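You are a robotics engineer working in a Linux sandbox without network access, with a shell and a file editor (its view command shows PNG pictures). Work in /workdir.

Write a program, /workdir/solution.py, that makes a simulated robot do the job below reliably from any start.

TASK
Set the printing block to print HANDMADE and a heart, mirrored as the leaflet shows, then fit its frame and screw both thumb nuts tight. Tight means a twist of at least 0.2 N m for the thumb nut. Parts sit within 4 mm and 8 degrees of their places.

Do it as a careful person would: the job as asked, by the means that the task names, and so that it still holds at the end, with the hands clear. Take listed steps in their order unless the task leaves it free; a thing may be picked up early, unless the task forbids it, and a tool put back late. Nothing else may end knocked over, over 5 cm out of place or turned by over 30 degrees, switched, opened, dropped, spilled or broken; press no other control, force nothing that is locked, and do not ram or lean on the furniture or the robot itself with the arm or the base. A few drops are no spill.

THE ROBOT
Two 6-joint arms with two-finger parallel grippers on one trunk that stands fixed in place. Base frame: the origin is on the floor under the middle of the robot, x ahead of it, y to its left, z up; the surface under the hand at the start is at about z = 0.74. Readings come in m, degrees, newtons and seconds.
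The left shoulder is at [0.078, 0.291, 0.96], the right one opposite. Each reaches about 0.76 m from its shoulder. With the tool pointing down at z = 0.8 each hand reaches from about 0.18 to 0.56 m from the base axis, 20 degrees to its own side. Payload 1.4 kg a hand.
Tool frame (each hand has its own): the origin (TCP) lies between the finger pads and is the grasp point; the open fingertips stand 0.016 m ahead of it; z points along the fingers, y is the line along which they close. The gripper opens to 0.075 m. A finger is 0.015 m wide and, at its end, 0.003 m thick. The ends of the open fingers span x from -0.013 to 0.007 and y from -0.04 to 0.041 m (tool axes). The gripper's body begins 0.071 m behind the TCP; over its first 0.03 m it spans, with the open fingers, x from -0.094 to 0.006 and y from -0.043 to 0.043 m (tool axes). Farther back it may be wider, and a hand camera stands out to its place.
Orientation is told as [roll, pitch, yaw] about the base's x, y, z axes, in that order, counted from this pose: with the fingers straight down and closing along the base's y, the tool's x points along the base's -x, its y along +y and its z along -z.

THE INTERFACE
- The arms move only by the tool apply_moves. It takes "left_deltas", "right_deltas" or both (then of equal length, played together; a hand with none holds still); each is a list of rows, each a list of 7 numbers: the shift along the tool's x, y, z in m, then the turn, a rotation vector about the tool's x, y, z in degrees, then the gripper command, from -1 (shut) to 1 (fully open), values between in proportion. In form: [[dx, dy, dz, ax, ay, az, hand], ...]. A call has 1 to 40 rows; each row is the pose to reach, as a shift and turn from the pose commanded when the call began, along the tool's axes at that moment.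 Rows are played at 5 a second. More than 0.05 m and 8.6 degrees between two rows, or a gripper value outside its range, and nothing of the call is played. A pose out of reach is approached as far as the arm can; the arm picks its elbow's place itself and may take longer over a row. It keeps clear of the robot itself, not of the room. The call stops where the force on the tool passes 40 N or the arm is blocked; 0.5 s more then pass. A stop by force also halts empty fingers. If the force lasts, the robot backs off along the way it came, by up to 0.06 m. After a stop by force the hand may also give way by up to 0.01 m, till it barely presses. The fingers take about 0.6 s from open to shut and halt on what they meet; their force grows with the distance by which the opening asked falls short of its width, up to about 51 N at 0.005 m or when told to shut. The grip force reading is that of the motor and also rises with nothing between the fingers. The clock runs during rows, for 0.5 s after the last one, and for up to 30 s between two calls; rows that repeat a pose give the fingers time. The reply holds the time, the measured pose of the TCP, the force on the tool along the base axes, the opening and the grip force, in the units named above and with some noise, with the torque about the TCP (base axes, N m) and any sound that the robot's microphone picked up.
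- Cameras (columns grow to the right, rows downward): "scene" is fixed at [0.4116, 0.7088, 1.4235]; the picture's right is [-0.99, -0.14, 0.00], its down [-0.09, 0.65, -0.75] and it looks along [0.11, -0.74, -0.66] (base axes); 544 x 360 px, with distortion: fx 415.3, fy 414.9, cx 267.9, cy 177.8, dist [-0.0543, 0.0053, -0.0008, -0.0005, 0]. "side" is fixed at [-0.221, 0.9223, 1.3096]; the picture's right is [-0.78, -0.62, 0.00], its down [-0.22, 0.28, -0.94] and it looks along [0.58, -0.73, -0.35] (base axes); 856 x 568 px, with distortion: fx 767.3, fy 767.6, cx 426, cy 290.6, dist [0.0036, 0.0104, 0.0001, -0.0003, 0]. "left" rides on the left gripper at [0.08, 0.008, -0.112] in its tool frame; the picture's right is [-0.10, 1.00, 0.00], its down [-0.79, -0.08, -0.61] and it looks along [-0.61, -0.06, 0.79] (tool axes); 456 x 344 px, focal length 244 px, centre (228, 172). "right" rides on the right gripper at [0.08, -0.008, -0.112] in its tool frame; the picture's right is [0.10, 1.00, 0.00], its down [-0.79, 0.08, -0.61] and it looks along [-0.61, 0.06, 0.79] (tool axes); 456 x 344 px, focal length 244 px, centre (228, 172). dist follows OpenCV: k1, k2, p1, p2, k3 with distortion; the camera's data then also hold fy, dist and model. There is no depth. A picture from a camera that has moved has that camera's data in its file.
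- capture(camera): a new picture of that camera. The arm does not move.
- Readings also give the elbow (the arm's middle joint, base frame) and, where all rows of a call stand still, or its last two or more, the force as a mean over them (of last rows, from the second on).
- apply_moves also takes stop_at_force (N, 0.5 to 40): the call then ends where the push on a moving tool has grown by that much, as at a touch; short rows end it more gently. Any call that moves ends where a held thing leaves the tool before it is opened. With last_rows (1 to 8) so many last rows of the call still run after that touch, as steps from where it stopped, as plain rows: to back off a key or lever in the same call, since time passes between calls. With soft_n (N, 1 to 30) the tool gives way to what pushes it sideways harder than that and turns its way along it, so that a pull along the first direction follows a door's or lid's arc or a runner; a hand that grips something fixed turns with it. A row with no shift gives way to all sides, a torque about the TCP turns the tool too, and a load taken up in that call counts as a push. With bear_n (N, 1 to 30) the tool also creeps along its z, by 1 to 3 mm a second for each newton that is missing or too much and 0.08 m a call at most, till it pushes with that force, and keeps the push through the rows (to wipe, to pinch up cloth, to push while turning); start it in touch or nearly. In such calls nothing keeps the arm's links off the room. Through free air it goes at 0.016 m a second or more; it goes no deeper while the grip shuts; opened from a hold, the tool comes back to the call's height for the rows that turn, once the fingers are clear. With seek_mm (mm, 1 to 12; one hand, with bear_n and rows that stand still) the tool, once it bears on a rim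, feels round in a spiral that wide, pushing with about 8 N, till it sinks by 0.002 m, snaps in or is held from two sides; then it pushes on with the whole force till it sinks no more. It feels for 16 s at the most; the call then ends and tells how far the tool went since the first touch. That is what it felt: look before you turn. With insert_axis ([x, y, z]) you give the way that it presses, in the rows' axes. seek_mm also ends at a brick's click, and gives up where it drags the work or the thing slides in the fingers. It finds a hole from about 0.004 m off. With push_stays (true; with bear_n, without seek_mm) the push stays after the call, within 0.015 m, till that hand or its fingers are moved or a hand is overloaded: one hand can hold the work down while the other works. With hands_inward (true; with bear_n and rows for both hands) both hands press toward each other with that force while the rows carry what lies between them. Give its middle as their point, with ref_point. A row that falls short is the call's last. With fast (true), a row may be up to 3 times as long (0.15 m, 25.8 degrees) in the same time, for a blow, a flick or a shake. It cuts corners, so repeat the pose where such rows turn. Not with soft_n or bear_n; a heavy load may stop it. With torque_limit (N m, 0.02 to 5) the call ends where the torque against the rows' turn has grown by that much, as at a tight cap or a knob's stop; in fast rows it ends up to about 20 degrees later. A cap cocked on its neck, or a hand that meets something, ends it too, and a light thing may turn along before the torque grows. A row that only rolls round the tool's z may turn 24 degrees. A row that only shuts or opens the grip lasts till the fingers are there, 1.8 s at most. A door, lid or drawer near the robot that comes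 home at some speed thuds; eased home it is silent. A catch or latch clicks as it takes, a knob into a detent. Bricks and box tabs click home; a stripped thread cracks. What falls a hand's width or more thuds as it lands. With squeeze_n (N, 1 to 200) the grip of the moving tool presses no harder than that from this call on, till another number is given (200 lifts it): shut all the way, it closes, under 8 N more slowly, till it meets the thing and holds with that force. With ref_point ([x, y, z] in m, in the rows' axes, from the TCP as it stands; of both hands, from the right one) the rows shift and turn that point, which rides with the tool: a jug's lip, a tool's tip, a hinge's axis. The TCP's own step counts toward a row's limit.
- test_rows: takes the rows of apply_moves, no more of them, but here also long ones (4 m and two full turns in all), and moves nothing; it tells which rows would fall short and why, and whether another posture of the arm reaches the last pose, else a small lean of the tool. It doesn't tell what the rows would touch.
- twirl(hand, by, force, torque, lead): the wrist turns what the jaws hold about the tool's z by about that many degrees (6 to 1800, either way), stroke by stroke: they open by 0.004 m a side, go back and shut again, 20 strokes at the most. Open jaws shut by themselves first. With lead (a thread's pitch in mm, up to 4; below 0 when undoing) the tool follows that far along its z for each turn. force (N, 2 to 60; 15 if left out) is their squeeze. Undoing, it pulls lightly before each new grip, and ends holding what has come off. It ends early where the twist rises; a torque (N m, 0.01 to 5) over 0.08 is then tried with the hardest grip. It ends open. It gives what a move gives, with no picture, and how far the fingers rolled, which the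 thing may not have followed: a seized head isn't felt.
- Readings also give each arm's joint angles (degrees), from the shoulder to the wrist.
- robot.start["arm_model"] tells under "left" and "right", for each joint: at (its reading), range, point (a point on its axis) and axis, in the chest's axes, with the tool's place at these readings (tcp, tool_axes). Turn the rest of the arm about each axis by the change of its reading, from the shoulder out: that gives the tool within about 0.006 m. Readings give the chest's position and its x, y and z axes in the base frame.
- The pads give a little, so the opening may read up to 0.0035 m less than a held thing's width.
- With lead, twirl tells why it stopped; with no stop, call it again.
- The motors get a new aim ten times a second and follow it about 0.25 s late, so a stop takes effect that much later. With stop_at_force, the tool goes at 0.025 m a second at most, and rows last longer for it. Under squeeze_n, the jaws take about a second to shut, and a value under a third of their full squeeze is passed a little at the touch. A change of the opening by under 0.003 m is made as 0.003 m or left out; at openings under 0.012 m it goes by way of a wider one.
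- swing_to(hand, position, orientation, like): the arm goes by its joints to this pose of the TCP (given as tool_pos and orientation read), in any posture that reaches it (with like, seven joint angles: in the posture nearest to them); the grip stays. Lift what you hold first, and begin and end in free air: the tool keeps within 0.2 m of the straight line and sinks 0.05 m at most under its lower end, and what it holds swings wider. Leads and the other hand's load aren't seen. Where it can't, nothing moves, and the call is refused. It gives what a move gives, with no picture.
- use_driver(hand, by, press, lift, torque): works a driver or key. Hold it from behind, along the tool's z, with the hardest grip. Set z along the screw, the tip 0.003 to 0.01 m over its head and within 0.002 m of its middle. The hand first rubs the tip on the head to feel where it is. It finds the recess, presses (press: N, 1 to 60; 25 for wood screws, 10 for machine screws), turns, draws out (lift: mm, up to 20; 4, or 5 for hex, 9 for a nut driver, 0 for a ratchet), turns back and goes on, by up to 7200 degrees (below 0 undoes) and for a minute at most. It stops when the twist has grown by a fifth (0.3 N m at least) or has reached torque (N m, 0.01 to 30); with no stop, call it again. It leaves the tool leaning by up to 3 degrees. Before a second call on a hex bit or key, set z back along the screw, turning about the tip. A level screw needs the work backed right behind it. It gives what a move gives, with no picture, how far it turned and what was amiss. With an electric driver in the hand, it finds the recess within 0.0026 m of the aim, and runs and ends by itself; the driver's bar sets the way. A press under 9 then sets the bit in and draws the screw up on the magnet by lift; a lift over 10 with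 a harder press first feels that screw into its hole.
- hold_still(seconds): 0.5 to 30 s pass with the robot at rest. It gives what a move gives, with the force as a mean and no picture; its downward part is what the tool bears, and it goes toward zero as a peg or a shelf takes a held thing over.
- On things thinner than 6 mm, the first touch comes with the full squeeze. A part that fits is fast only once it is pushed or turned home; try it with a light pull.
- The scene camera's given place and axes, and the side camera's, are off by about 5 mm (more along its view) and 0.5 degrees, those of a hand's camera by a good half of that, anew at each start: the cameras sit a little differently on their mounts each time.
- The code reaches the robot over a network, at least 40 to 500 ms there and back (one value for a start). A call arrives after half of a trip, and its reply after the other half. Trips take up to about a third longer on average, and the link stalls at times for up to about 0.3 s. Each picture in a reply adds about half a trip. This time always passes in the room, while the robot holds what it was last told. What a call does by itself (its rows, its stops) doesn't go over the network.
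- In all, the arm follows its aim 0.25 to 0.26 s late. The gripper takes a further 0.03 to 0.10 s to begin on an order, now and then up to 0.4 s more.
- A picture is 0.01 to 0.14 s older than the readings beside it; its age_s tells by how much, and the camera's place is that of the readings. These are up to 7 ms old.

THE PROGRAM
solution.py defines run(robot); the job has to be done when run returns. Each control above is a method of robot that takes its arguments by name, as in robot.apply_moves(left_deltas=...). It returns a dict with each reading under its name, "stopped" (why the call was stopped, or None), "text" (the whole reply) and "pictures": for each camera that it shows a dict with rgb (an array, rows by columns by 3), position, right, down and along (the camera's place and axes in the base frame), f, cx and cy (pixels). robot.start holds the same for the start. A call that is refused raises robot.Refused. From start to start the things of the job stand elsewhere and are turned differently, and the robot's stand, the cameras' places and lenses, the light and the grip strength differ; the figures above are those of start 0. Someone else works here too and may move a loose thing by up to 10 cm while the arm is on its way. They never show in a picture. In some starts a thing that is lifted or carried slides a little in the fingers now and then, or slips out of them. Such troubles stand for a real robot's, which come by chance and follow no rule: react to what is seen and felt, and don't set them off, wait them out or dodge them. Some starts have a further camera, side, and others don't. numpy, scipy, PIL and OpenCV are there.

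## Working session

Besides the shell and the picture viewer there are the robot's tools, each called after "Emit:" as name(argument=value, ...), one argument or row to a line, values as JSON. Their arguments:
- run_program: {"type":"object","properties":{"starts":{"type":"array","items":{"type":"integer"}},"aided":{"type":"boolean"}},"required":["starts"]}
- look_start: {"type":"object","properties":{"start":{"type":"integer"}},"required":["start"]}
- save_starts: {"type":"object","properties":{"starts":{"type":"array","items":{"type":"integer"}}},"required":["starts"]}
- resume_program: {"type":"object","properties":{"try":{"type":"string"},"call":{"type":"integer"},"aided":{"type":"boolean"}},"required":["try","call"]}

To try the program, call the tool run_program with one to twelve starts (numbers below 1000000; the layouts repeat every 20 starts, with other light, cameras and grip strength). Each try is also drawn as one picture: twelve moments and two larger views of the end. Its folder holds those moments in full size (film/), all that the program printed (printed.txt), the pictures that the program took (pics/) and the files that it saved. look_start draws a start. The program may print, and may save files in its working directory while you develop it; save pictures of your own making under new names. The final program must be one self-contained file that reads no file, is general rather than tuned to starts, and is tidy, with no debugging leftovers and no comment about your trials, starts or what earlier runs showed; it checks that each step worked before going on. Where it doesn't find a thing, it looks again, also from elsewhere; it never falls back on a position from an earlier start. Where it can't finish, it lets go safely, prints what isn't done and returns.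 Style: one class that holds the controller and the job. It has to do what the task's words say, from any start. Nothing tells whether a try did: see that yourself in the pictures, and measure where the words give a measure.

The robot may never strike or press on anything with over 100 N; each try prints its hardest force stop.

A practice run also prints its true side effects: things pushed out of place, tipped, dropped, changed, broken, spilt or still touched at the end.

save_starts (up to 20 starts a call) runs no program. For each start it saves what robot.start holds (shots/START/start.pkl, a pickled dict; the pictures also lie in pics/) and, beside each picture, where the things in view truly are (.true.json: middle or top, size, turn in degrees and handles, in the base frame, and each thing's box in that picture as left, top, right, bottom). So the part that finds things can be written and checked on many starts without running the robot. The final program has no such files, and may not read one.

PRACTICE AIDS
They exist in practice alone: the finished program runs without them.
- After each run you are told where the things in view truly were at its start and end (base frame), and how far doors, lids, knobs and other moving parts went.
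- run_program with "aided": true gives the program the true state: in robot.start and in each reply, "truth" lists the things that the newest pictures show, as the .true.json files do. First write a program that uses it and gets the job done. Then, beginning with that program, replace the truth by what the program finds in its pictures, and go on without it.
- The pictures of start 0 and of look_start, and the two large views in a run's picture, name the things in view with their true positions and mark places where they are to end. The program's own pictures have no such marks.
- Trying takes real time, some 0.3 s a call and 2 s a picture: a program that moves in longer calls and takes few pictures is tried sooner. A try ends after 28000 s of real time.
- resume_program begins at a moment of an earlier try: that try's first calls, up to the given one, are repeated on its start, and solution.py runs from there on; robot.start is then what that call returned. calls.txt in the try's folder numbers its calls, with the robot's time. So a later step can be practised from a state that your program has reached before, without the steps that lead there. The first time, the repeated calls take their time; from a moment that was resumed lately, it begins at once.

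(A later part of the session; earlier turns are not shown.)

```bash
cd /workdir && ls && wc -l src/*.py && cat build.py xd.py xs.py
```

```text
an.py
b1.py
b2.py
b3.py
b4.py
build.py
crop.py
dev.py
ex2.py
ex3.py
exlib.py
fake.py
kin.py
mont.py
pics
res.py
runs
shots
solution.py
src
src_v1
src_v2
src_v3
start0
t1.py
t10.py
t11.py
t12.py
t13.py
t14.py
t15.py
t16.py
t17.py
t2.py
t3.py
t4.py
t5.py
t6.py
t7.py
t8.py
t9.py
tmp
tr.py
x1.py
x2.py
x3.py
xd.py
xs.py
   20 src/p0_head.py
  301 src/p1_geom.py
  178 src/p2_vision.py
  149 src/p3_search.py
  201 src/p4_arms.py
  249 src/p5_look.py
  130 src/p6_plan.py
   72 src/p7_hand.py
  401 src/p8_job.py
 1701 total
"""build.py [extra files]: joins src/p*.py into solution.py (one class); extra files are appended as they are."""
import sys,glob,re
out=''; first=True
for f in sorted(glob.glob('/workdir/src/p*.py')):
    s=open(f).read()
    m=re.match(r'class \w+:\n',s)
    if m:
        s=s[m.end():]
        if first: s='class PrintingBlockSetter:\n    """Holds the map of the kit, the two arms and the job."""\n\n'+s; first=False
    out+=s
for f in sys.argv[1:]: out+='\n\n'+open(f).read()
open('/workdir/solution.py','w').write(out.rstrip()+'\n')
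# ---- dev wrapper: logs
import pickle, time, traceback, sys
T0=time.time()
SC=np.array([1e3,1e3,1e3,1/DEG,1/DEG,1/DEG])
class X(PrintingBlockSetter):
    def __init__(s,robot):
        s.f=open('trace.txt','w'); s.lf=open('log.pkl','wb'); s.n=0; s.npic=0; s.truth=None; super().__init__(robot)
    def snap(s):
        R=s.bodies+[a.hand for a in s.arms]+[s.scene_camera]+s.arms
        return [{k:(('ref',R.index(v)) if isinstance(v,Record) else v) for k,v in vars(r).items() if k not in('shape','tried')} for r in R]
    def restore(s,state):
        R=[Record() for _ in state]
        for r,d in zip(R,state):
            vars(r).update({k:R[v[1]] if isinstance(v,tuple) and v[:1]==('ref',) else v for k,v in d.items()})
            if 'kind' in d: r.shape=SHAPES.get(r.kind); r.tried=[]
        s.bodies,s.scene_camera,s.arms=R[:-5],R[-3],R[-2:]; s.board,s.holder,s.frame=s.bodies[:3]
        for b in s.of_kind('block'):
            if b.parent is s.holder: b.shape=SHAPES['type']; b.covariance=None; b.pose=shift(0,b.pose[1,3],SLOT_FLOOR)
        for a in s.arms: a.hand.shape=hand_shape(max(0,round(a.opening/MM)))
    def say(s,*a): print(s.n,*a,file=s.f,flush=True)
    def take_readings(s,r):
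        s.n+=1; super().take_readings(r)
    def send(s,arm,steps,**o):
        try: super().send(arm,steps,**o)
        finally: s.say('  move',arm.name[0],len(steps),'t%.0f'%s.reply['clock'],'miss',(step_to(s.true_pose(arm,arm.aim),arm.hand.pose)*SC).round(1),'open %.1f'%(arm.opening*1e3),'F',np.round(s.reply[arm.name+'_contact_force']),'Tz',s.reply[arm.name+'_ft_torque'][2],s.reply['stopped'] or '',[l for l in s.reply['text'].split('\n') if 'sound' in l or 'heard' in l] or '')
    def capture(s,name):
        r=s.robot.capture(camera=name); s.n+=1; s.npic+=1; s.pic=r['pictures'][name]; s.truth=r.get('truth'); return s.pic
    def look(s,arm,search=False):
        t=time.process_time(); p=s.true_pose(arm,arm.joints); h=arm.held and arm.held.pose; v=super().look(arm,search)
        s.say('look',s.npic,arm.name[0],v.fitted,len(v.edges.good),v.edges.good.mean().round(2),'inn',(step_to(p,arm.hand.pose)*SC).round(1),'%.1fs'%(time.process_time()-t),
              ('held',arm.held.shown,round(arm.held.agreement,2),(step_to(h,arm.held.pose)*SC).round(1)) if arm.held else '',[(b.kind,b.letter,int(b.shown),round(float(b.agreement),2),b.lost) for b in s.bodies if b.lost or b.shown>3 and b.agreement<.6] or '')
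        pickle.dump(dict(n=s.n,arm=arm.name,pic=s.pic,truth=s.truth,state=s.snap(),fitted=v.fitted),s.lf); s.lf.flush()
        return v
    def sight(s,arm,body,*more,search=False):
        try: super().sight(arm,body,*more,search=search)
        finally:
            if body.kind=='nut': s.say('NUT',s.rel(body),body.shown,round(body.agreement,2),s.tru(body),'holder',(step_to(np.eye(4),s.holder.pose)*SC).round(1)[[0,1,5]])
    def rel(s,b): return (step_to(np.eye(4),inverse(s.holder.pose)@s.place_of(b))*SC).round(1)
    def watch(s,helper,arm):
        body=arm.held; p=s.rel(body)
        try: super().watch(helper,arm)
        finally: s.say('WATCH',p,'->',s.rel(body),body.shown,round(body.agreement,2),s.tru(body))
    def tru(s,b):
        T=s.truth or []; h=[t for t in T if 'holder' in t['name']]; c=[t for t in T if b.kind in t['name']]
        if not h or not c: return ''
        t=min(c,key=lambda t:np.linalg.norm(np.array(t['centre'][:2])-s.place_of(b)[:2,3]))
        return 'true',s.holder.pose[:3,:3].T@(np.array(t['centre'])-np.r_[h[0]['centre'][:2],BOARD_HEIGHT])*1e3,t['tilt'],t['yaw']
    def plan(s,body,goals,*a,**k):
        t=time.process_time(); r=super().plan(body,goals,*a,**k); T=s.place_of(body)@r[1].pose
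        s.say('PLAN',body.kind,body.letter,r[0].name,'psi %.0f slant %.0f tilt %.0f cost %.2f'%(yaw_of(T@DOWN)/DEG,tilt_of(T@DOWN)/DEG,np.arcsin(T[2,1])/DEG,r[1].cost),None if r[2] is None else (step_to(np.eye(4),inverse(s.holder.pose)@r[2])*SC).round(),'%.1fs'%(time.process_time()-t)); return r
    def attempt(s,name,*a):
        if s.bodies: pickle.dump(dict(n=s.n,state=s.snap(),step=True),s.lf)
        s.say('STEP',name,'t%.0f'%getattr(s,'reply',{'clock':0})['clock'],'wall %.0f'%(time.time()-T0)); return super().attempt(name,*a)
    def twist(s,*a):
        r=super().twist(*a); s.say('TWIST',r); return r
    def report(s,step,t):
        s.say('TROUBLE',t); super().report(step,t)
    def read_row(s):
        r=super().read_row(); s.say('ROW',[(b.letter,round(b.pose[1,3]*1e3,1),round(b.agreement,2)) for b in sorted(s.of_kind('block'),key=lambda b:b.pose[1,3]) if b.parent is s.holder]); return r
def run(robot):
    np.set_printoptions(precision=2,suppress=True,linewidth=250,legacy='1.25')
    s=X(robot)
    try: s.run()
    finally:
        print('calls',s.n,'pics',s.npic,'cpu %.0f'%time.process_time())
        s.say('END',[(b.kind[0],b.letter,*(step_to(np.eye(4),inverse(s.holder.pose)@s.place_of(b))*SC).round(1)) for b in s.bodies])
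_steps=X.open_steps
X.open_steps=lambda s:[x for x in _steps(s) if 'screw' not in x[0] and 'finished' not in x[0]]
```

```bash
cd /workdir && cat src/p1_geom.py src/p2_vision.py
```

```text
# Materials and how they look beside the board: log brightness, log(red / green), log(green / blue).
TABLE, BOARD, WALNUT, BEECH, PAD, METAL, BRASS, STEEL, FINGER, HOLE, CRADLE, NAVY, RED = range(13)
LOOKS = np.array([[0.55, 0.10, -0.09], [0.0, 0.0, 0.0], [-0.55, 0.45, 0.14], [-0.2, 0.32, 0.32], [0.5, 0.13, -0.02],
                  [0.55, 0.10, -0.09], [-0.15, 0.31, 0.68], [0.25, 0.12, -0.08], [-0.65, 0.11, -0.08],
                  [-1.3, 0.15, 0.1], [-0.85, 0.0, 0.0], [-0.8, 0.05, -0.45], [-0.2, 1.3, -0.1]])
LOOK_WIDTHS = np.array([0.4, 0.06, 0.08])
MAIN_MATERIAL = {"board": BOARD, "holder": WALNUT, "frame": METAL, "block": BEECH, "nut": BRASS}
CRADLE_TOP, SLOT_FLOOR, HOLDER_TOP, FRAME_TOP, STUD_TOP, PAD_TOP = np.array([12, 12, 24, 30, 39, 46]) * MM
STUDS = np.array([[0, 110, 0], [0, -110, 0]]) * MM
ALSO_SHOWS = {BOARD: [CRADLE], CRADLE: [BOARD], PAD: [TABLE, NAVY, RED], METAL: [PAD], TABLE: [PAD, FINGER]}

# The raised type as seen from above with its top up: strokes in mm, to the right and up.
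GLYPHS = {"H": [[(-4.1, -7), (-4.1, 7)], [(4.1, -7), (4.1, 7)], [(-4, 0), (4, 0)]],
          "A": [[(-4.8, -7), (0, 6.7), (4.8, -7)], [(-3, -2.4), (3, -2.4)]],
          "N": [[(-4, 6.7), (-4, -6.7), (4, 6.7), (4, -6.7)]],
          "D": [[(4, 6.2), (0, 6.2), (-3.3, 4), (-4.4, 0), (-3.3, -4), (0, -6.2), (4, -6.2), (4, 6.2)]],
          "M": [[(-5, -7), (-5, 6.7), (0, -2), (5, 6.7), (5, -7)]],
          "E": [[(-4.4, 6.2), (3.7, 6.2), (3.7, -6.2), (-4.4, -6.2)], [(3.7, 0), (-3, 0)]],
          "K": [[(4, 7), (4, -7)], [(-4, 6.3), (2, 0.5), (-4, -6.5)]],
          "L": [[(4, 7), (4, -6.2), (-4.4, -6.2)]],
          "T": [[(-5.3, 6.2), (5.3, 6.2)], [(0, 6.2), (0, -7)]],
          "heart": [[(0, -5.2), (-5.2, 1.6), (-4.6, 4), (-2.6, 4.7), (0, 3.6), (2.6, 4.7), (4.6, 4), (5.2, 1.6), (0, -5.2)]]}
SAME_UPSIDE_DOWN = "H", "N"

G = dict(hx=29.85, hy=128, hz=24, sx=12.6, sy=73, sz=11.8, ty=110, tr=3, tz=39,
         fx=12, fy=7.75, fz=12, f0=0.6, mx=8.9, my=7.75, mz=31.7, px=8.6, py=7.55, pz=33.8,
         ax=21.85, ay=126, az=5.6, wx=9.8, wy=73.6, orr=3.6, nr=12.35, nz=11.8, n0=4, nh=3.4,
         bx=148.8, by=319.2, bz=8)


def shift(x=0.0, y=0.0, z=0.0):
    pose = np.eye(4)
    pose[:3, 3] = x, y, z
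    return pose


def turn(x=0.0, y=0.0, z=0.0):
    pose = np.eye(4)
    pose[:3, :3] = cv2.Rodrigues(np.array([x, y, z], float))[0]
    return pose


def inverse(pose):
    result = np.eye(4)
    result[:3, :3] = pose[:3, :3].T
    result[:3, 3] = -pose[:3, :3].T @ pose[:3, 3]
    return result


def moved(pose, step):
    """The pose shifted, and turned about its own origin, by six numbers in the parent's axes."""
    result = turn(*step[3:]) @ pose
    result[:3, 3] = pose[:3, 3] + step[:3]
    return result


def step_to(pose, goal):
    """The six numbers that move one pose to another."""
    return np.r_[goal[:3, 3] - pose[:3, 3], Rotation.from_matrix(goal[:3, :3] @ pose[:3, :3].T).as_rotvec()]


def apply(pose, points):
    return np.asarray(points) @ pose[:3, :3].T + pose[:3, 3]


def raised(pose, height):
    return shift(0, 0, height) @ pose


def tilt_of(pose):
    return np.arccos(np.clip(pose[..., 2, 2], -1, 1))


def eased(count):
    """So many shares of a way, up to 1, that begin and end gently."""
    shares = np.linspace(0, 1, count + 1)[1:]
    return shares * shares * (3 - 2 * shares)


def yaw_of(pose):
    return np.arctan2(pose[1, 0] - pose[0, 1], pose[0, 0] + pose[1, 1])


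def wrap(angle):
    return (angle + np.pi) % (2 * np.pi) - np.pi


def spread(x, y, z, roll, pitch, yaw):
    """A covariance from spreads in mm and degrees."""
    return np.diag(np.square([x * MM, y * MM, z * MM, roll * DEG, pitch * DEG, yaw * DEG]) + 1e-12)


def grid(*axes):
    return np.stack(np.meshgrid(*axes), -1).reshape(-1, len(axes))


DOWN = turn(0, np.pi, 0)
BOARD_HEIGHT, BOARD_THICKNESS, FULL_OPENING = 0.748, 0.008, 0.075
LEAST_BEND = 12 * DEG
FRICTION = np.array([0.06, 0.32, 0.12, 0.45, 0.55, 0.5]) * DEG
BACKLASH = np.array([0.125, 0.065, 0, 0, 0.025, 0.03]) * DEG
HAND_WEIGHT_AT = np.array([-0.04, 0, -0.11, 1])

# An arm's errors: joint offsets, joint flex per N m, its base, its camera's mount, and play that changes as it moves.
OFFSETS, FLEX, BASE, MOUNT, PLAY = (slice(k, k + 6) for k in range(0, 30, 6))
ERROR_SPREADS = np.r_[np.array([1, 1.5, 1.5, 2.5, 2, 2]) * DEG, np.array([0.1, 0.3, 0.5, 1.5, 2, 1]) * DEG,
                      [8 * MM] * 3, [0.5 * DEG] * 3, [1 * MM] * 3, [0.3 * DEG] * 3, [0.9 * MM] * 3, [0.25 * DEG] * 3]
FADING = np.array([15, 15, 25, 30, 30, 60]) * DEG


class Trouble(Exception):
    """A step did not go as planned."""


class Record:
    """A bundle of named values."""

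    def __init__(self, **values):
        self.__dict__.update(values)


def box(x0, x1, y0, y1, z0, z1):
    return grid([x0, x1], [y0, y1], [z0, z1]).astype(float)


def ring(x, y, radius, z, count=16):
    angles = np.arange(count) * 2 * np.pi / count
    return np.c_[x + radius * np.cos(angles), y + radius * np.sin(angles), np.full(count, z)]


def drum(x, y, radius, z0, z1):
    return np.vstack([ring(x, y, radius, z0), ring(x, y, radius, z1)])


def corners(half_x, half_y, z):
    return np.array([[-half_x, -half_y, z], [half_x, -half_y, z], [half_x, half_y, z], [-half_x, half_y, z]], float)


def loop(points):
    return list(zip(points, np.roll(points, -1, axis=0)))


def oblong(half_x, half_y, z):
    return loop(corners(half_x, half_y, z))


def circle(x, y, radius, z, count=16):
    return loop(ring(x, y, radius / np.cos(np.pi / count), z, count))


def posts(half_x, half_y, z0, z1):
    return list(zip(corners(half_x, half_y, z0), corners(half_x, half_y, z1)))


def walls(outer_x, outer_y, inner_x, inner_y, z0, z1):
    return [box(-outer_x, -inner_x, -outer_y, outer_y, z0, z1), box(inner_x, outer_x, -outer_y, outer_y, z0, z1),
            box(-outer_x, outer_x, -outer_y, -inner_y, z0, z1), box(-outer_x, outer_x, inner_y, outer_y, z0, z1)]


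def make_shape(solids, edges=(), piece=8.0):
    """A rigid shape from convex solids (corners in mm, material) and the edges that show on it."""
    parts, faces = [], {}
    for points, material in solids:
        planes = np.unique(ConvexHull(points * MM).equations.round(7), axis=0)
        flat = len(planes) == 6 and material not in (PAD, FINGER)
        keys = [(material, *plane.round(5)) if flat else material for plane in planes]
        parts.append(Record(planes=planes, material=material, corners=points * MM,
                            faces=np.array([faces.setdefault(key, len(faces)) for key in keys])))
    pieces = []
    for start, end in edges:
        cuts = np.linspace(start, end, max(1, round(np.linalg.norm(end - start) / piece)) + 1)
        pieces += zip(cuts[:-1], cuts[1:])
    points = np.vstack([part.corners for part in parts])
    low, high = points.min(0), points.max(0)
    return Record(parts=parts, pieces=np.array(pieces).reshape(-1, 2, 3) * MM, corners=points,
                  middle=(low + high) / 2, radius=np.linalg.norm(high - low) / 2)


def make_shapes(g):
    g = Record(**g)
    shapes = {}
    shapes["board"] = make_shape([(box(-g.bx, g.bx, -g.by, g.by, -0.01, 0), BOARD)], oblong(g.bx, g.by, 0), 20)
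    shapes["cradle"] = make_shape([(box(-32, 32, y - 5, y + 5, 0, 11.9), CRADLE) for y in (-70, 70)])
    shapes["holder"] = make_shape(
        [(b, WALNUT) for b in walls(g.hx, g.hy, g.sx, g.sy, 0, g.hz) + [box(-g.hx, g.hx, -g.hy, g.hy, 0, g.sz)]]
        + [(drum(0, y, g.tr, g.hz, g.tz), STEEL) for y in (-g.ty, g.ty)],
        oblong(g.hx, g.hy, g.hz) + oblong(g.hx, g.hy, 0) + posts(g.hx, g.hy, 0, g.hz)
        + oblong(g.sx, g.sy, g.hz) + oblong(g.sx, g.sy, g.sz), 8.3)
    shapes["block"] = make_shape(
        [(box(-g.fx, g.fx, -g.fy, g.fy, g.f0, g.fz), BEECH), (box(-10, 10, -6, 6, 0, g.f0), BEECH), (box(-g.mx, g.mx, -g.my, g.my, g.fz, g.mz), BEECH),
         (box(-g.px, g.px, -g.py, g.py, g.mz, g.pz), PAD), (box(-7, 7, -5.5, 5.5, g.pz, 36), PAD)],
        oblong(g.fx, g.fy, g.f0) + oblong(g.fx, g.fy, g.fz) + posts(g.fx, g.fy, g.f0, g.fz)
        + posts(g.mx, g.my, g.fz, g.mz) + oblong(g.px, g.py, g.mz) + oblong(g.px, g.py, g.pz), 5.7)
    shapes["type"] = Record(**{**vars(shapes["block"]), "pieces": np.zeros((0, 2, 3))})
    shapes["frame"] = make_shape(
        [(b, METAL) for b in walls(g.ax, g.ay, g.wx, g.wy, 0, g.az)]
        + [(drum(0, y, g.orr, g.az - 1, g.az + 0.01), HOLE) for y in (-g.ty, g.ty)],
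        oblong(g.ax, g.ay, g.az) + oblong(g.ax, g.ay, 0) + oblong(g.wx, g.wy, g.az)
        + circle(0, g.ty, g.orr, g.az, 8) + circle(0, -g.ty, g.orr, g.az, 8), 8.3)
    shapes["nut"] = make_shape(
        [(drum(0, 0, g.nr, g.n0, g.nz), BRASS), (drum(0, 0, 7, 0, g.n0), BRASS), (drum(0, 0, g.nh, -0.01, g.nz + 0.01), HOLE)],
        circle(0, 0, g.nr, g.nz) + circle(0, 0, g.nr, g.n0))
    return shapes


SHAPES = make_shapes(G)

# A finger in slices along the tool's z (mm): z, front x, back x, thickness at the front and at the back.
FINGER_SLICES = np.array([[16, 4, 1, 2, 2], [13, 6, -2, 2.3, 2], [10, 6, -6, 2.6, 2], [5, 6, -10, 3.3, 2],
                          [0, 6, -13, 4.0, 2], [-12, 6, -24.5, 6.2, 3], [-23.5, 6, -35, 9.6, 5],
                          [-52.6, 6, -62, 21.7, 16], [-72, 6, -80, 25, 22]])


@lru_cache(maxsize=None)
def hand_shape(opening_mm, outlined=False):
    """The fingers at this opening, the palm and the camera, in the tool frame."""
    solids = [(box(-94, 8, -64, 64, -110, -60), FINGER), (box(83, 105, -18, 18, -135, -112), FINGER), (box(-85, 0, -45, 45, -220, -110), FINGER)]
    edges = []
    for side in (-1, 1):
        slices = [(np.array([[front, 0, z], [front, thick, z], [back, thin, z], [back, 0, z]]) + [0, opening_mm / 2, 0]) * [1, side, 1]
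                  for z, front, back, thick, thin in FINGER_SLICES]
        solids += [(np.vstack(pair), FINGER) for pair in zip(slices[:-1], slices[1:])]
        edges += [(a[k], b[k]) for a, b in zip(slices[1:6], slices[2:7]) for k in (1, 3)]
    return make_shape(solids, edges if outlined else (), 4.0)


@lru_cache(maxsize=None)
def glyph_image(letter):
    """The letter's ink over the pad, at 2 pixels a mm."""
    image = np.zeros((128, 112), np.float32)
    strokes = [np.round(np.array(stroke) * [8, -8] + [55.5, 63.5]).astype(np.int32) for stroke in GLYPHS[letter]]
    cv2.polylines(image, strokes, False, 1.0, 18)
    if letter == "heart":
        cv2.fillPoly(image, strokes, 1.0)
    return cv2.GaussianBlur(cv2.resize(image, (28, 32), interpolation=cv2.INTER_AREA), (0, 0), 1.0)



@lru_cache(maxsize=None)
def skin(shape):
    """Points all over a shape, for telling how near it comes to others."""
    points = []
    for part in shape.parts:
        for start, end in combinations(part.corners, 2):
            points.append(np.linspace(start, end, int(np.linalg.norm(end - start) / (6 * MM)) + 2))
    points = np.vstack([shape.corners] + points)
    return points[np.unique((points / (3 * MM)).round(), axis=0, return_index=True)[1]]


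def hand_pose(point, heading, lean, tilt=0.0, tool_point=(0, 0, 0)):
    """The tool's pose with its tool_point at this point (mm). Its heading, its lean about the line
    along which the fingers close, and its tilt about the y axis are in degrees."""
    return (shift(*np.multiply(point, MM)) @ turn(0, -tilt * DEG, 0) @ turn(0, 0, heading * DEG) @ DOWN
            @ turn(0, lean * DEG, 0) @ shift(*np.multiply(tool_point, -MM)))


def finger_margin(grip):
    """How far the fingers stay from the side of a block that faces the row set before it."""
    points = apply(grip, skin(hand_shape(18)))
    return points[points[:, 2] < 35 * MM, 1].min() + 7.8 * MM


def make_grips():
    """For each kind of part the ways to hold it. Those with a finite fitting cost for an arm serve to put it in its place."""
    grips = {"block": [], "frame": [], "nut": []}

    def add(kind, pose, width, cost, fitting):
        grips[kind].append(Record(pose=pose, width=width * MM, cost=cost, fitting=np.broadcast_to(fitting, 2)))

    for heading, lean, back in product((0, 90, 180, -90), range(-130, 111, 15), (0, 6)):
        add("block", hand_pose((0, 0, 28), heading, lean, 0, (-1.5, 0, 5 + back)), 18 if heading % 180 else 15.6, 0.1 + back / 20, np.inf)
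    for heading, lean in (-90, -40), (-90, -25), (90, -25), (90, -10):
        pose = hand_pose((0, 0, 16.8), heading, lean, 0, FINGERTIP)
        add("block", shift(0, 3.3 * MM - finger_margin(pose)) @ pose, 18, 0.0, 0.3 * (heading > 0))
    for heading, lean, tilt, depth in product((90, -90), (-40, -25, -5, 15), range(-16, 17, 2), (-0.8, 2, 3.5, 5, 7)):
        low = abs(22 * np.sin(abs(tilt) * DEG) - 2.8) + depth
        point = np.array([0, 0, 2.8]) + low * np.array([np.sin(tilt * DEG), 0, -np.cos(tilt * DEG)])
        if depth > 0 or not tilt:
            add("frame", hand_pose(point, heading, lean, tilt, FINGERTIP), 44, abs(tilt) / 15 + (7 - depth) / 5,
                np.where((heading == np.array([-90, 90])) & (lean < -20), (lean + 40) / 50, np.inf))
    for heading, lean in product(range(0, 360, 30), range(-135, 136, 15)):
        add("nut", hand_pose((0, 0, 6), heading, lean, 0, (0, 0, 11.5)), 24.5, 0.0, 0.0 if lean in (0, -15, -30) else np.inf)
    return grips


FINGERTIP, WEDGE = (2.5, 0, 16), np.array([0.37, 0, 0.93])
FINGER_ROOM, HOVER = 7 * MM, 35 * MM
GRIPS = make_grips()
SQUEEZE = {"block": 30, "frame": 45, "nut": 20}
SLIDES = {"block": spread(4, 0.5, 4, 1, 8, 1), "frame": spread(3, 0.5, 3, 0.5, 3, 0.5), "nut": spread(2.5, 0.5, 1.5, 0.5, 0.5, 0)}
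UPRIGHT = (np.eye(4),)
RESTS = {"block": UPRIGHT + (turn(90 * DEG, 0, 0), turn(0, 98 * DEG, 0)), "nut": UPRIGHT + (turn(90 * DEG, 0, 0),),
         "frame": UPRIGHT, "holder": UPRIGHT}

# The type from the robot's right to its left, tops away from the robot, and the places in the holder.
TYPE = "H", "A", "N", "D", "M", "A", "D", "E", "heart"
BLOCK_WIDTH, NUT_WIDTH = 15.6 * MM, 24.5 * MM
SURELY_TIGHT, WELL_TIGHT = 0.28, 0.36
PLACES = [shift(0, (k - 4) * 16 * MM, SLOT_FLOOR) for k in range(len(TYPE))]

class Vision:
    # ------------------------------------------------------------------ fitting the model to a picture

    @staticmethod
    def make_body(kind, pose, covariance=None, parent=None, shape=None):
        return Record(kind=kind, shape=shape or SHAPES.get(kind), pose=pose, covariance=covariance, parent=parent,
                      letter=None, sureness=0.0, lost=False, agreement=0.0, shown=0, tried=[])

    @staticmethod
    def chain(body):
        """A body and all that it rides on."""
        while body is not None:
            yield body
            body = body.parent

    def place_of(self, body):
        """A body's pose in the world."""
        pose = np.eye(4)
        for link in self.chain(body):
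            pose = link.pose @ pose
        return pose

    def rides_on(self, body, other):
        return other in self.chain(body)

    @staticmethod
    def make_view(picture, carrier, mount):
        """A picture without lens distortion, from a camera that sits on this carrier."""
        rgb, f = np.asarray(picture["rgb"], np.float32), picture["f"]
        middle = np.array([picture["cx"], picture["cy"]]) - 0.5
        if picture.get("dist") is not None:
            lens, plain = (np.array([[f, 0, middle[0]], [0, fy, middle[1]], [0, 0, 1]]) for fy in (picture["fy"], f))
            rgb = cv2.undistort(rgb, lens, np.asarray(picture["dist"], float), None, plain)
        return Record(rgb=rgb, f=f, middle=middle, carrier=carrier, mount=mount, size=np.array(rgb.shape[1::-1]), scores=None, fitted=False)

    @staticmethod
    def features(rgb):
        logs = np.log(np.maximum(rgb, 0) + 8)
        return np.stack([logs.mean(-1), logs[..., 0] - logs[..., 1], logs[..., 1] - logs[..., 2]], -1)

    @staticmethod
    def project(view, local):
        """Pixels of points that are given in the camera's frame."""
        return view.f * local[..., :2] / np.maximum(local[..., 2:], 1e-4) + view.middle

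    @staticmethod
    def rays(view, pixels):
        return np.concatenate([(pixels - view.middle) / view.f, np.ones_like(pixels[..., :1])], -1)

    def in_camera(self, view, body=None):
        return inverse(view.carrier.pose @ view.mount) @ self.place_of(body)

    def cast(self, view, bodies, pixels):
        """What the model shows at these pixels: body index (-1: none), face, material and depth."""
        rays = self.rays(view, pixels.reshape(-1, 2))
        index, face = np.full(len(rays), -1), np.zeros(len(rays), int)
        material, depth = np.full(len(rays), TABLE), np.full(len(rays), np.inf)
        for number, body in enumerate(bodies):
            pose = self.in_camera(view, body)
            origin = inverse(pose)[:3, 3]
            for part in body.shape.parts:
                cone = apply(pose, part.corners)
                near = np.arange(len(rays))
                if cone[:, 2].min() > 0.005:
                    flat = cone[:, :2] / cone[:, 2:]
                    low, high = flat.min(0), flat.max(0)
                    near = np.flatnonzero((rays[:, 0] >= low[0]) & (rays[:, 0] <= high[0]) & (rays[:, 1] >= low[1]) & (rays[:, 1] <= high[1]))
                if not len(near):
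                    continue
                slope = rays[near] @ (pose[:3, :3] @ part.planes[:, :3].T)
                slope[np.abs(slope) < 1e-12] = 1e-12
                reach = -(part.planes[:, :3] @ origin + part.planes[:, 3]) / slope
                entries = np.where(slope < 0, reach, -np.inf)
                entry, which = entries.max(1), entries.argmax(1)
                hit = (entry <= np.where(slope > 0, reach, np.inf).min(1)) & (entry > 0) & (entry < depth[near])
                rows = near[hit]
                index[rows], face[rows], material[rows], depth[rows] = number, part.faces[which[hit]], part.material, entry[hit]
        return [a.reshape(pixels.shape[:-1]) for a in (index, face, material, depth)]

    def visible_edges(self, view, bodies, count=None, clear=2.2):
        """The edge pieces of the first so many bodies that the model shows with plain faces on both sides."""
        owner = np.concatenate([np.full(len(b.shape.pieces), n) for n, b in enumerate(bodies[:count])])
        own = np.concatenate([b.shape.pieces for b in bodies[:count]])
        local = np.concatenate([apply(self.in_camera(view, b), b.shape.pieces) for b in bodies[:count]])
        ends = self.project(view, local)
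        length = np.linalg.norm(ends[:, 1] - ends[:, 0], axis=1)
        keep = (local[..., 2].min(1) > 0.02) & (length > 1.5) & np.all((ends > 4) & (ends < view.size - 5), axis=(1, 2))
        owner, own, local, ends, length = (a[keep] for a in (owner, own, local, ends, length))
        middle, along = self.project(view, local.mean(1)), ends[:, 1] - ends[:, 0]
        normal = np.c_[-along[:, 1], along[:, 0]] / length[:, None]
        probes = (middle[:, None, None] + np.array([-0.3, 0.3])[:, None, None] * along[:, None, None]
                  + np.array([-clear, -0.7, 0.7, clear])[:, None] * normal[:, None, None])
        index, face, material, depth = self.cast(view, bodies, probes)
        name = index * 100 + face
        keep = np.all(name[..., :2] == name[:, :1, :1], axis=(1, 2)) & np.all(name[..., 2:] == name[:, :1, 2:3], axis=(1, 2))
        keep &= name[:, 0, 1] != name[:, 0, 2]
        gap = depth[:, :, 1:3].mean(1) - local[..., 2].mean(1)[:, None]
        keep &= np.any((index[:, 0, 1:3] == owner[:, None]) & (np.abs(gap) < 0.006), axis=1) & (gap.min(1) > -0.006)
        wide = middle[:, None] + 4 * np.array([[1, 0], [-1, 0], [0, 1], [0, -1]])
        by_finger = np.any(self.cast(view, [b for b in bodies if b.kind == "hand"], wide)[0] >= 0, axis=1)
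        in_hand = np.array([self.rides_on(b, view.carrier) for b in bodies])[owner]
        keep &= ~by_finger | in_hand & np.all(material[:, 0] != FINGER, axis=1)
        return Record(owner=owner[keep], axis=np.abs(own[:, 1] - own[:, 0]).argmax(1)[keep], point=own.mean(1)[keep], middle=middle[keep],
                      along=along[keep], normal=normal[keep], length=length[keep], sides=material[keep, 0, 1:3])

    def find_edges(self, view, edges, radius):
        """Searches across each piece for its step in colour; adds the offset found and its spread."""
        across = np.arange(-radius - 3, radius + 3.01, 0.5)
        spots = (edges.middle[:, None, None] + across[:, None, None] * edges.normal[:, None, None]
                 + np.linspace(-0.4, 0.4, 5)[:, None] * edges.along[:, None, None]).astype(np.float32)
        flat = spots.reshape(len(spots), -1, 2)
        profile = cv2.remap(view.rgb, flat[..., 0], flat[..., 1], cv2.INTER_CUBIC, borderMode=cv2.BORDER_REPLICATE)
        profile = profile.reshape(*spots.shape[:3], 3).mean(2)
        slope = gaussian_filter1d(self.features(profile), 1.5, axis=1, order=1) * 2
        weights = np.array([0.35, 1.0, 0.8])
        wanted = (LOOKS[edges.sides[:, 1]] - LOOKS[edges.sides[:, 0]]) * weights
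        contrast = np.linalg.norm(wanted, axis=1)
        score = np.einsum("nmc,nc->nm", slope * weights, wanted) / np.maximum(contrast, 1e-6)[:, None]
        plain = contrast < 1e-6
        score[plain] = 0.35 * np.abs(slope[plain, :, 0])
        peak = (score >= np.roll(score, 1, 1)) & (score > np.roll(score, -1, 1)) & (np.abs(across) <= radius)
        best = np.argmax(np.where(peak, score * np.exp(-0.7 * (across / radius) ** 2), -1), axis=1).clip(6, len(across) - 7)
        rows = np.arange(len(best))
        strength = np.where(peak[rows, best], score[rows, best], 0)
        light = np.maximum(profile, 0) ** GAMMA
        step = light[rows, best + 4] - light[rows, best - 4]
        rise = np.einsum("nmc,nc->nm", gaussian_filter1d(light, 1.2, axis=1, order=1), step / (np.linalg.norm(step, axis=1, keepdims=True) + 1e-6))
        near = best[:, None] + np.arange(-3, 4)
        top = near[rows, np.argmax(rise[rows[:, None], near], axis=1)]
        before, at, after = (rise[rows, top + k] for k in (-1, 0, 1))
        height = np.linalg.norm(profile[rows, best + 4] - profile[rows, best - 4], axis=1) + 1e-6
        edges.offset = across[top] + 0.25 * np.clip((before - after) / np.minimum(before - 2 * at + after, -1e-6), -1, 1)
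        edges.found = (strength > np.where(plain, 0.02, 0.12 * contrast)) & (at >= np.maximum(before, after)) & (height > 8)
        edges.spread = np.sqrt((0.2 ** 2 + (8 / height) ** 2) * np.maximum(1, 8 / edges.length))

    def edge_slopes(self, view, bodies, edges, free):
        """Where the edges lie in the picture, and how they shift with the six numbers of each free body."""
        slots = {id(body): slice(6 * k, 6 * k + 6) for k, body in enumerate(free)}
        rows, pixels = np.zeros((len(edges.owner), 6 * len(free))), np.zeros((len(edges.owner), 2))
        camera = view.carrier.pose @ view.mount
        for number in np.unique(edges.owner):
            mine, body = edges.owner == number, bodies[number]
            point = apply(self.place_of(body), edges.point[mine])
            local, way = apply(inverse(camera), point), edges.normal[mine]
            pixels[mine] = self.project(view, local)
            pull = (np.c_[way, -np.sum(way * local[:, :2], 1) / local[:, 2]] * view.f / local[:, 2:]) @ camera[:3, :3].T
            for link, sign in [(link, 1) for link in self.chain(body)] + [(view.carrier, -1)]:
                if id(link) in slots:
                    axes, lever = self.place_of(link.parent)[:3, :3], point - self.place_of(link)[:3, 3]
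                    rows[mine, slots[id(link)]] += sign * np.c_[pull @ axes, np.cross(lever, pull) @ axes]
        return pixels, rows

    def fit(self, view, bodies, free, radii, count=None):
        """Fits the free bodies to the picture's edges. Returns the edges and the new covariance of each free body."""
        prior = block_diag(*[np.linalg.inv(body.covariance) for body in free])
        starts, state, normal = [body.pose for body in free], np.zeros(len(prior)), prior
        for radius in radii:
            edges = self.visible_edges(view, bodies, count)
            edges.good = np.zeros(len(edges.owner), bool)
            if not len(edges.owner):
                break
            self.find_edges(view, edges, radius)
            seen = edges.middle + edges.offset[:, None] * edges.normal
            pixels, rows = self.edge_slopes(view, bodies, edges, free)
            offsets, before = np.sum((seen - pixels) * edges.normal, 1), state
            for tolerance in (radius / 2, radius / 3, radius / 5, radius / 8):
                misfit = offsets - rows @ (state - before)
                scale = np.hypot(tolerance, 1.5 * edges.spread)
                weight = edges.found / (edges.spread ** 2 + (tolerance / 2) ** 2) / (1 + (misfit / scale) ** 2) ** 2 / 3
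                normal = rows.T @ (rows * weight[:, None]) + prior
                state = state + np.linalg.solve(normal, rows.T @ (weight * misfit) - prior @ state)
            edges.misfit, edges.weight, edges.rows = offsets - rows @ (state - before), weight, rows
            edges.good = edges.found & (np.abs(edges.misfit) < 0.8)
            for body, start, step in zip(free, starts, state.reshape(-1, 6)):
                body.pose = moved(start, step)
        covariance = np.linalg.inv(normal)
        return edges, [covariance[k:k + 6, k:k + 6] for k in range(0, len(prior), 6)]
```

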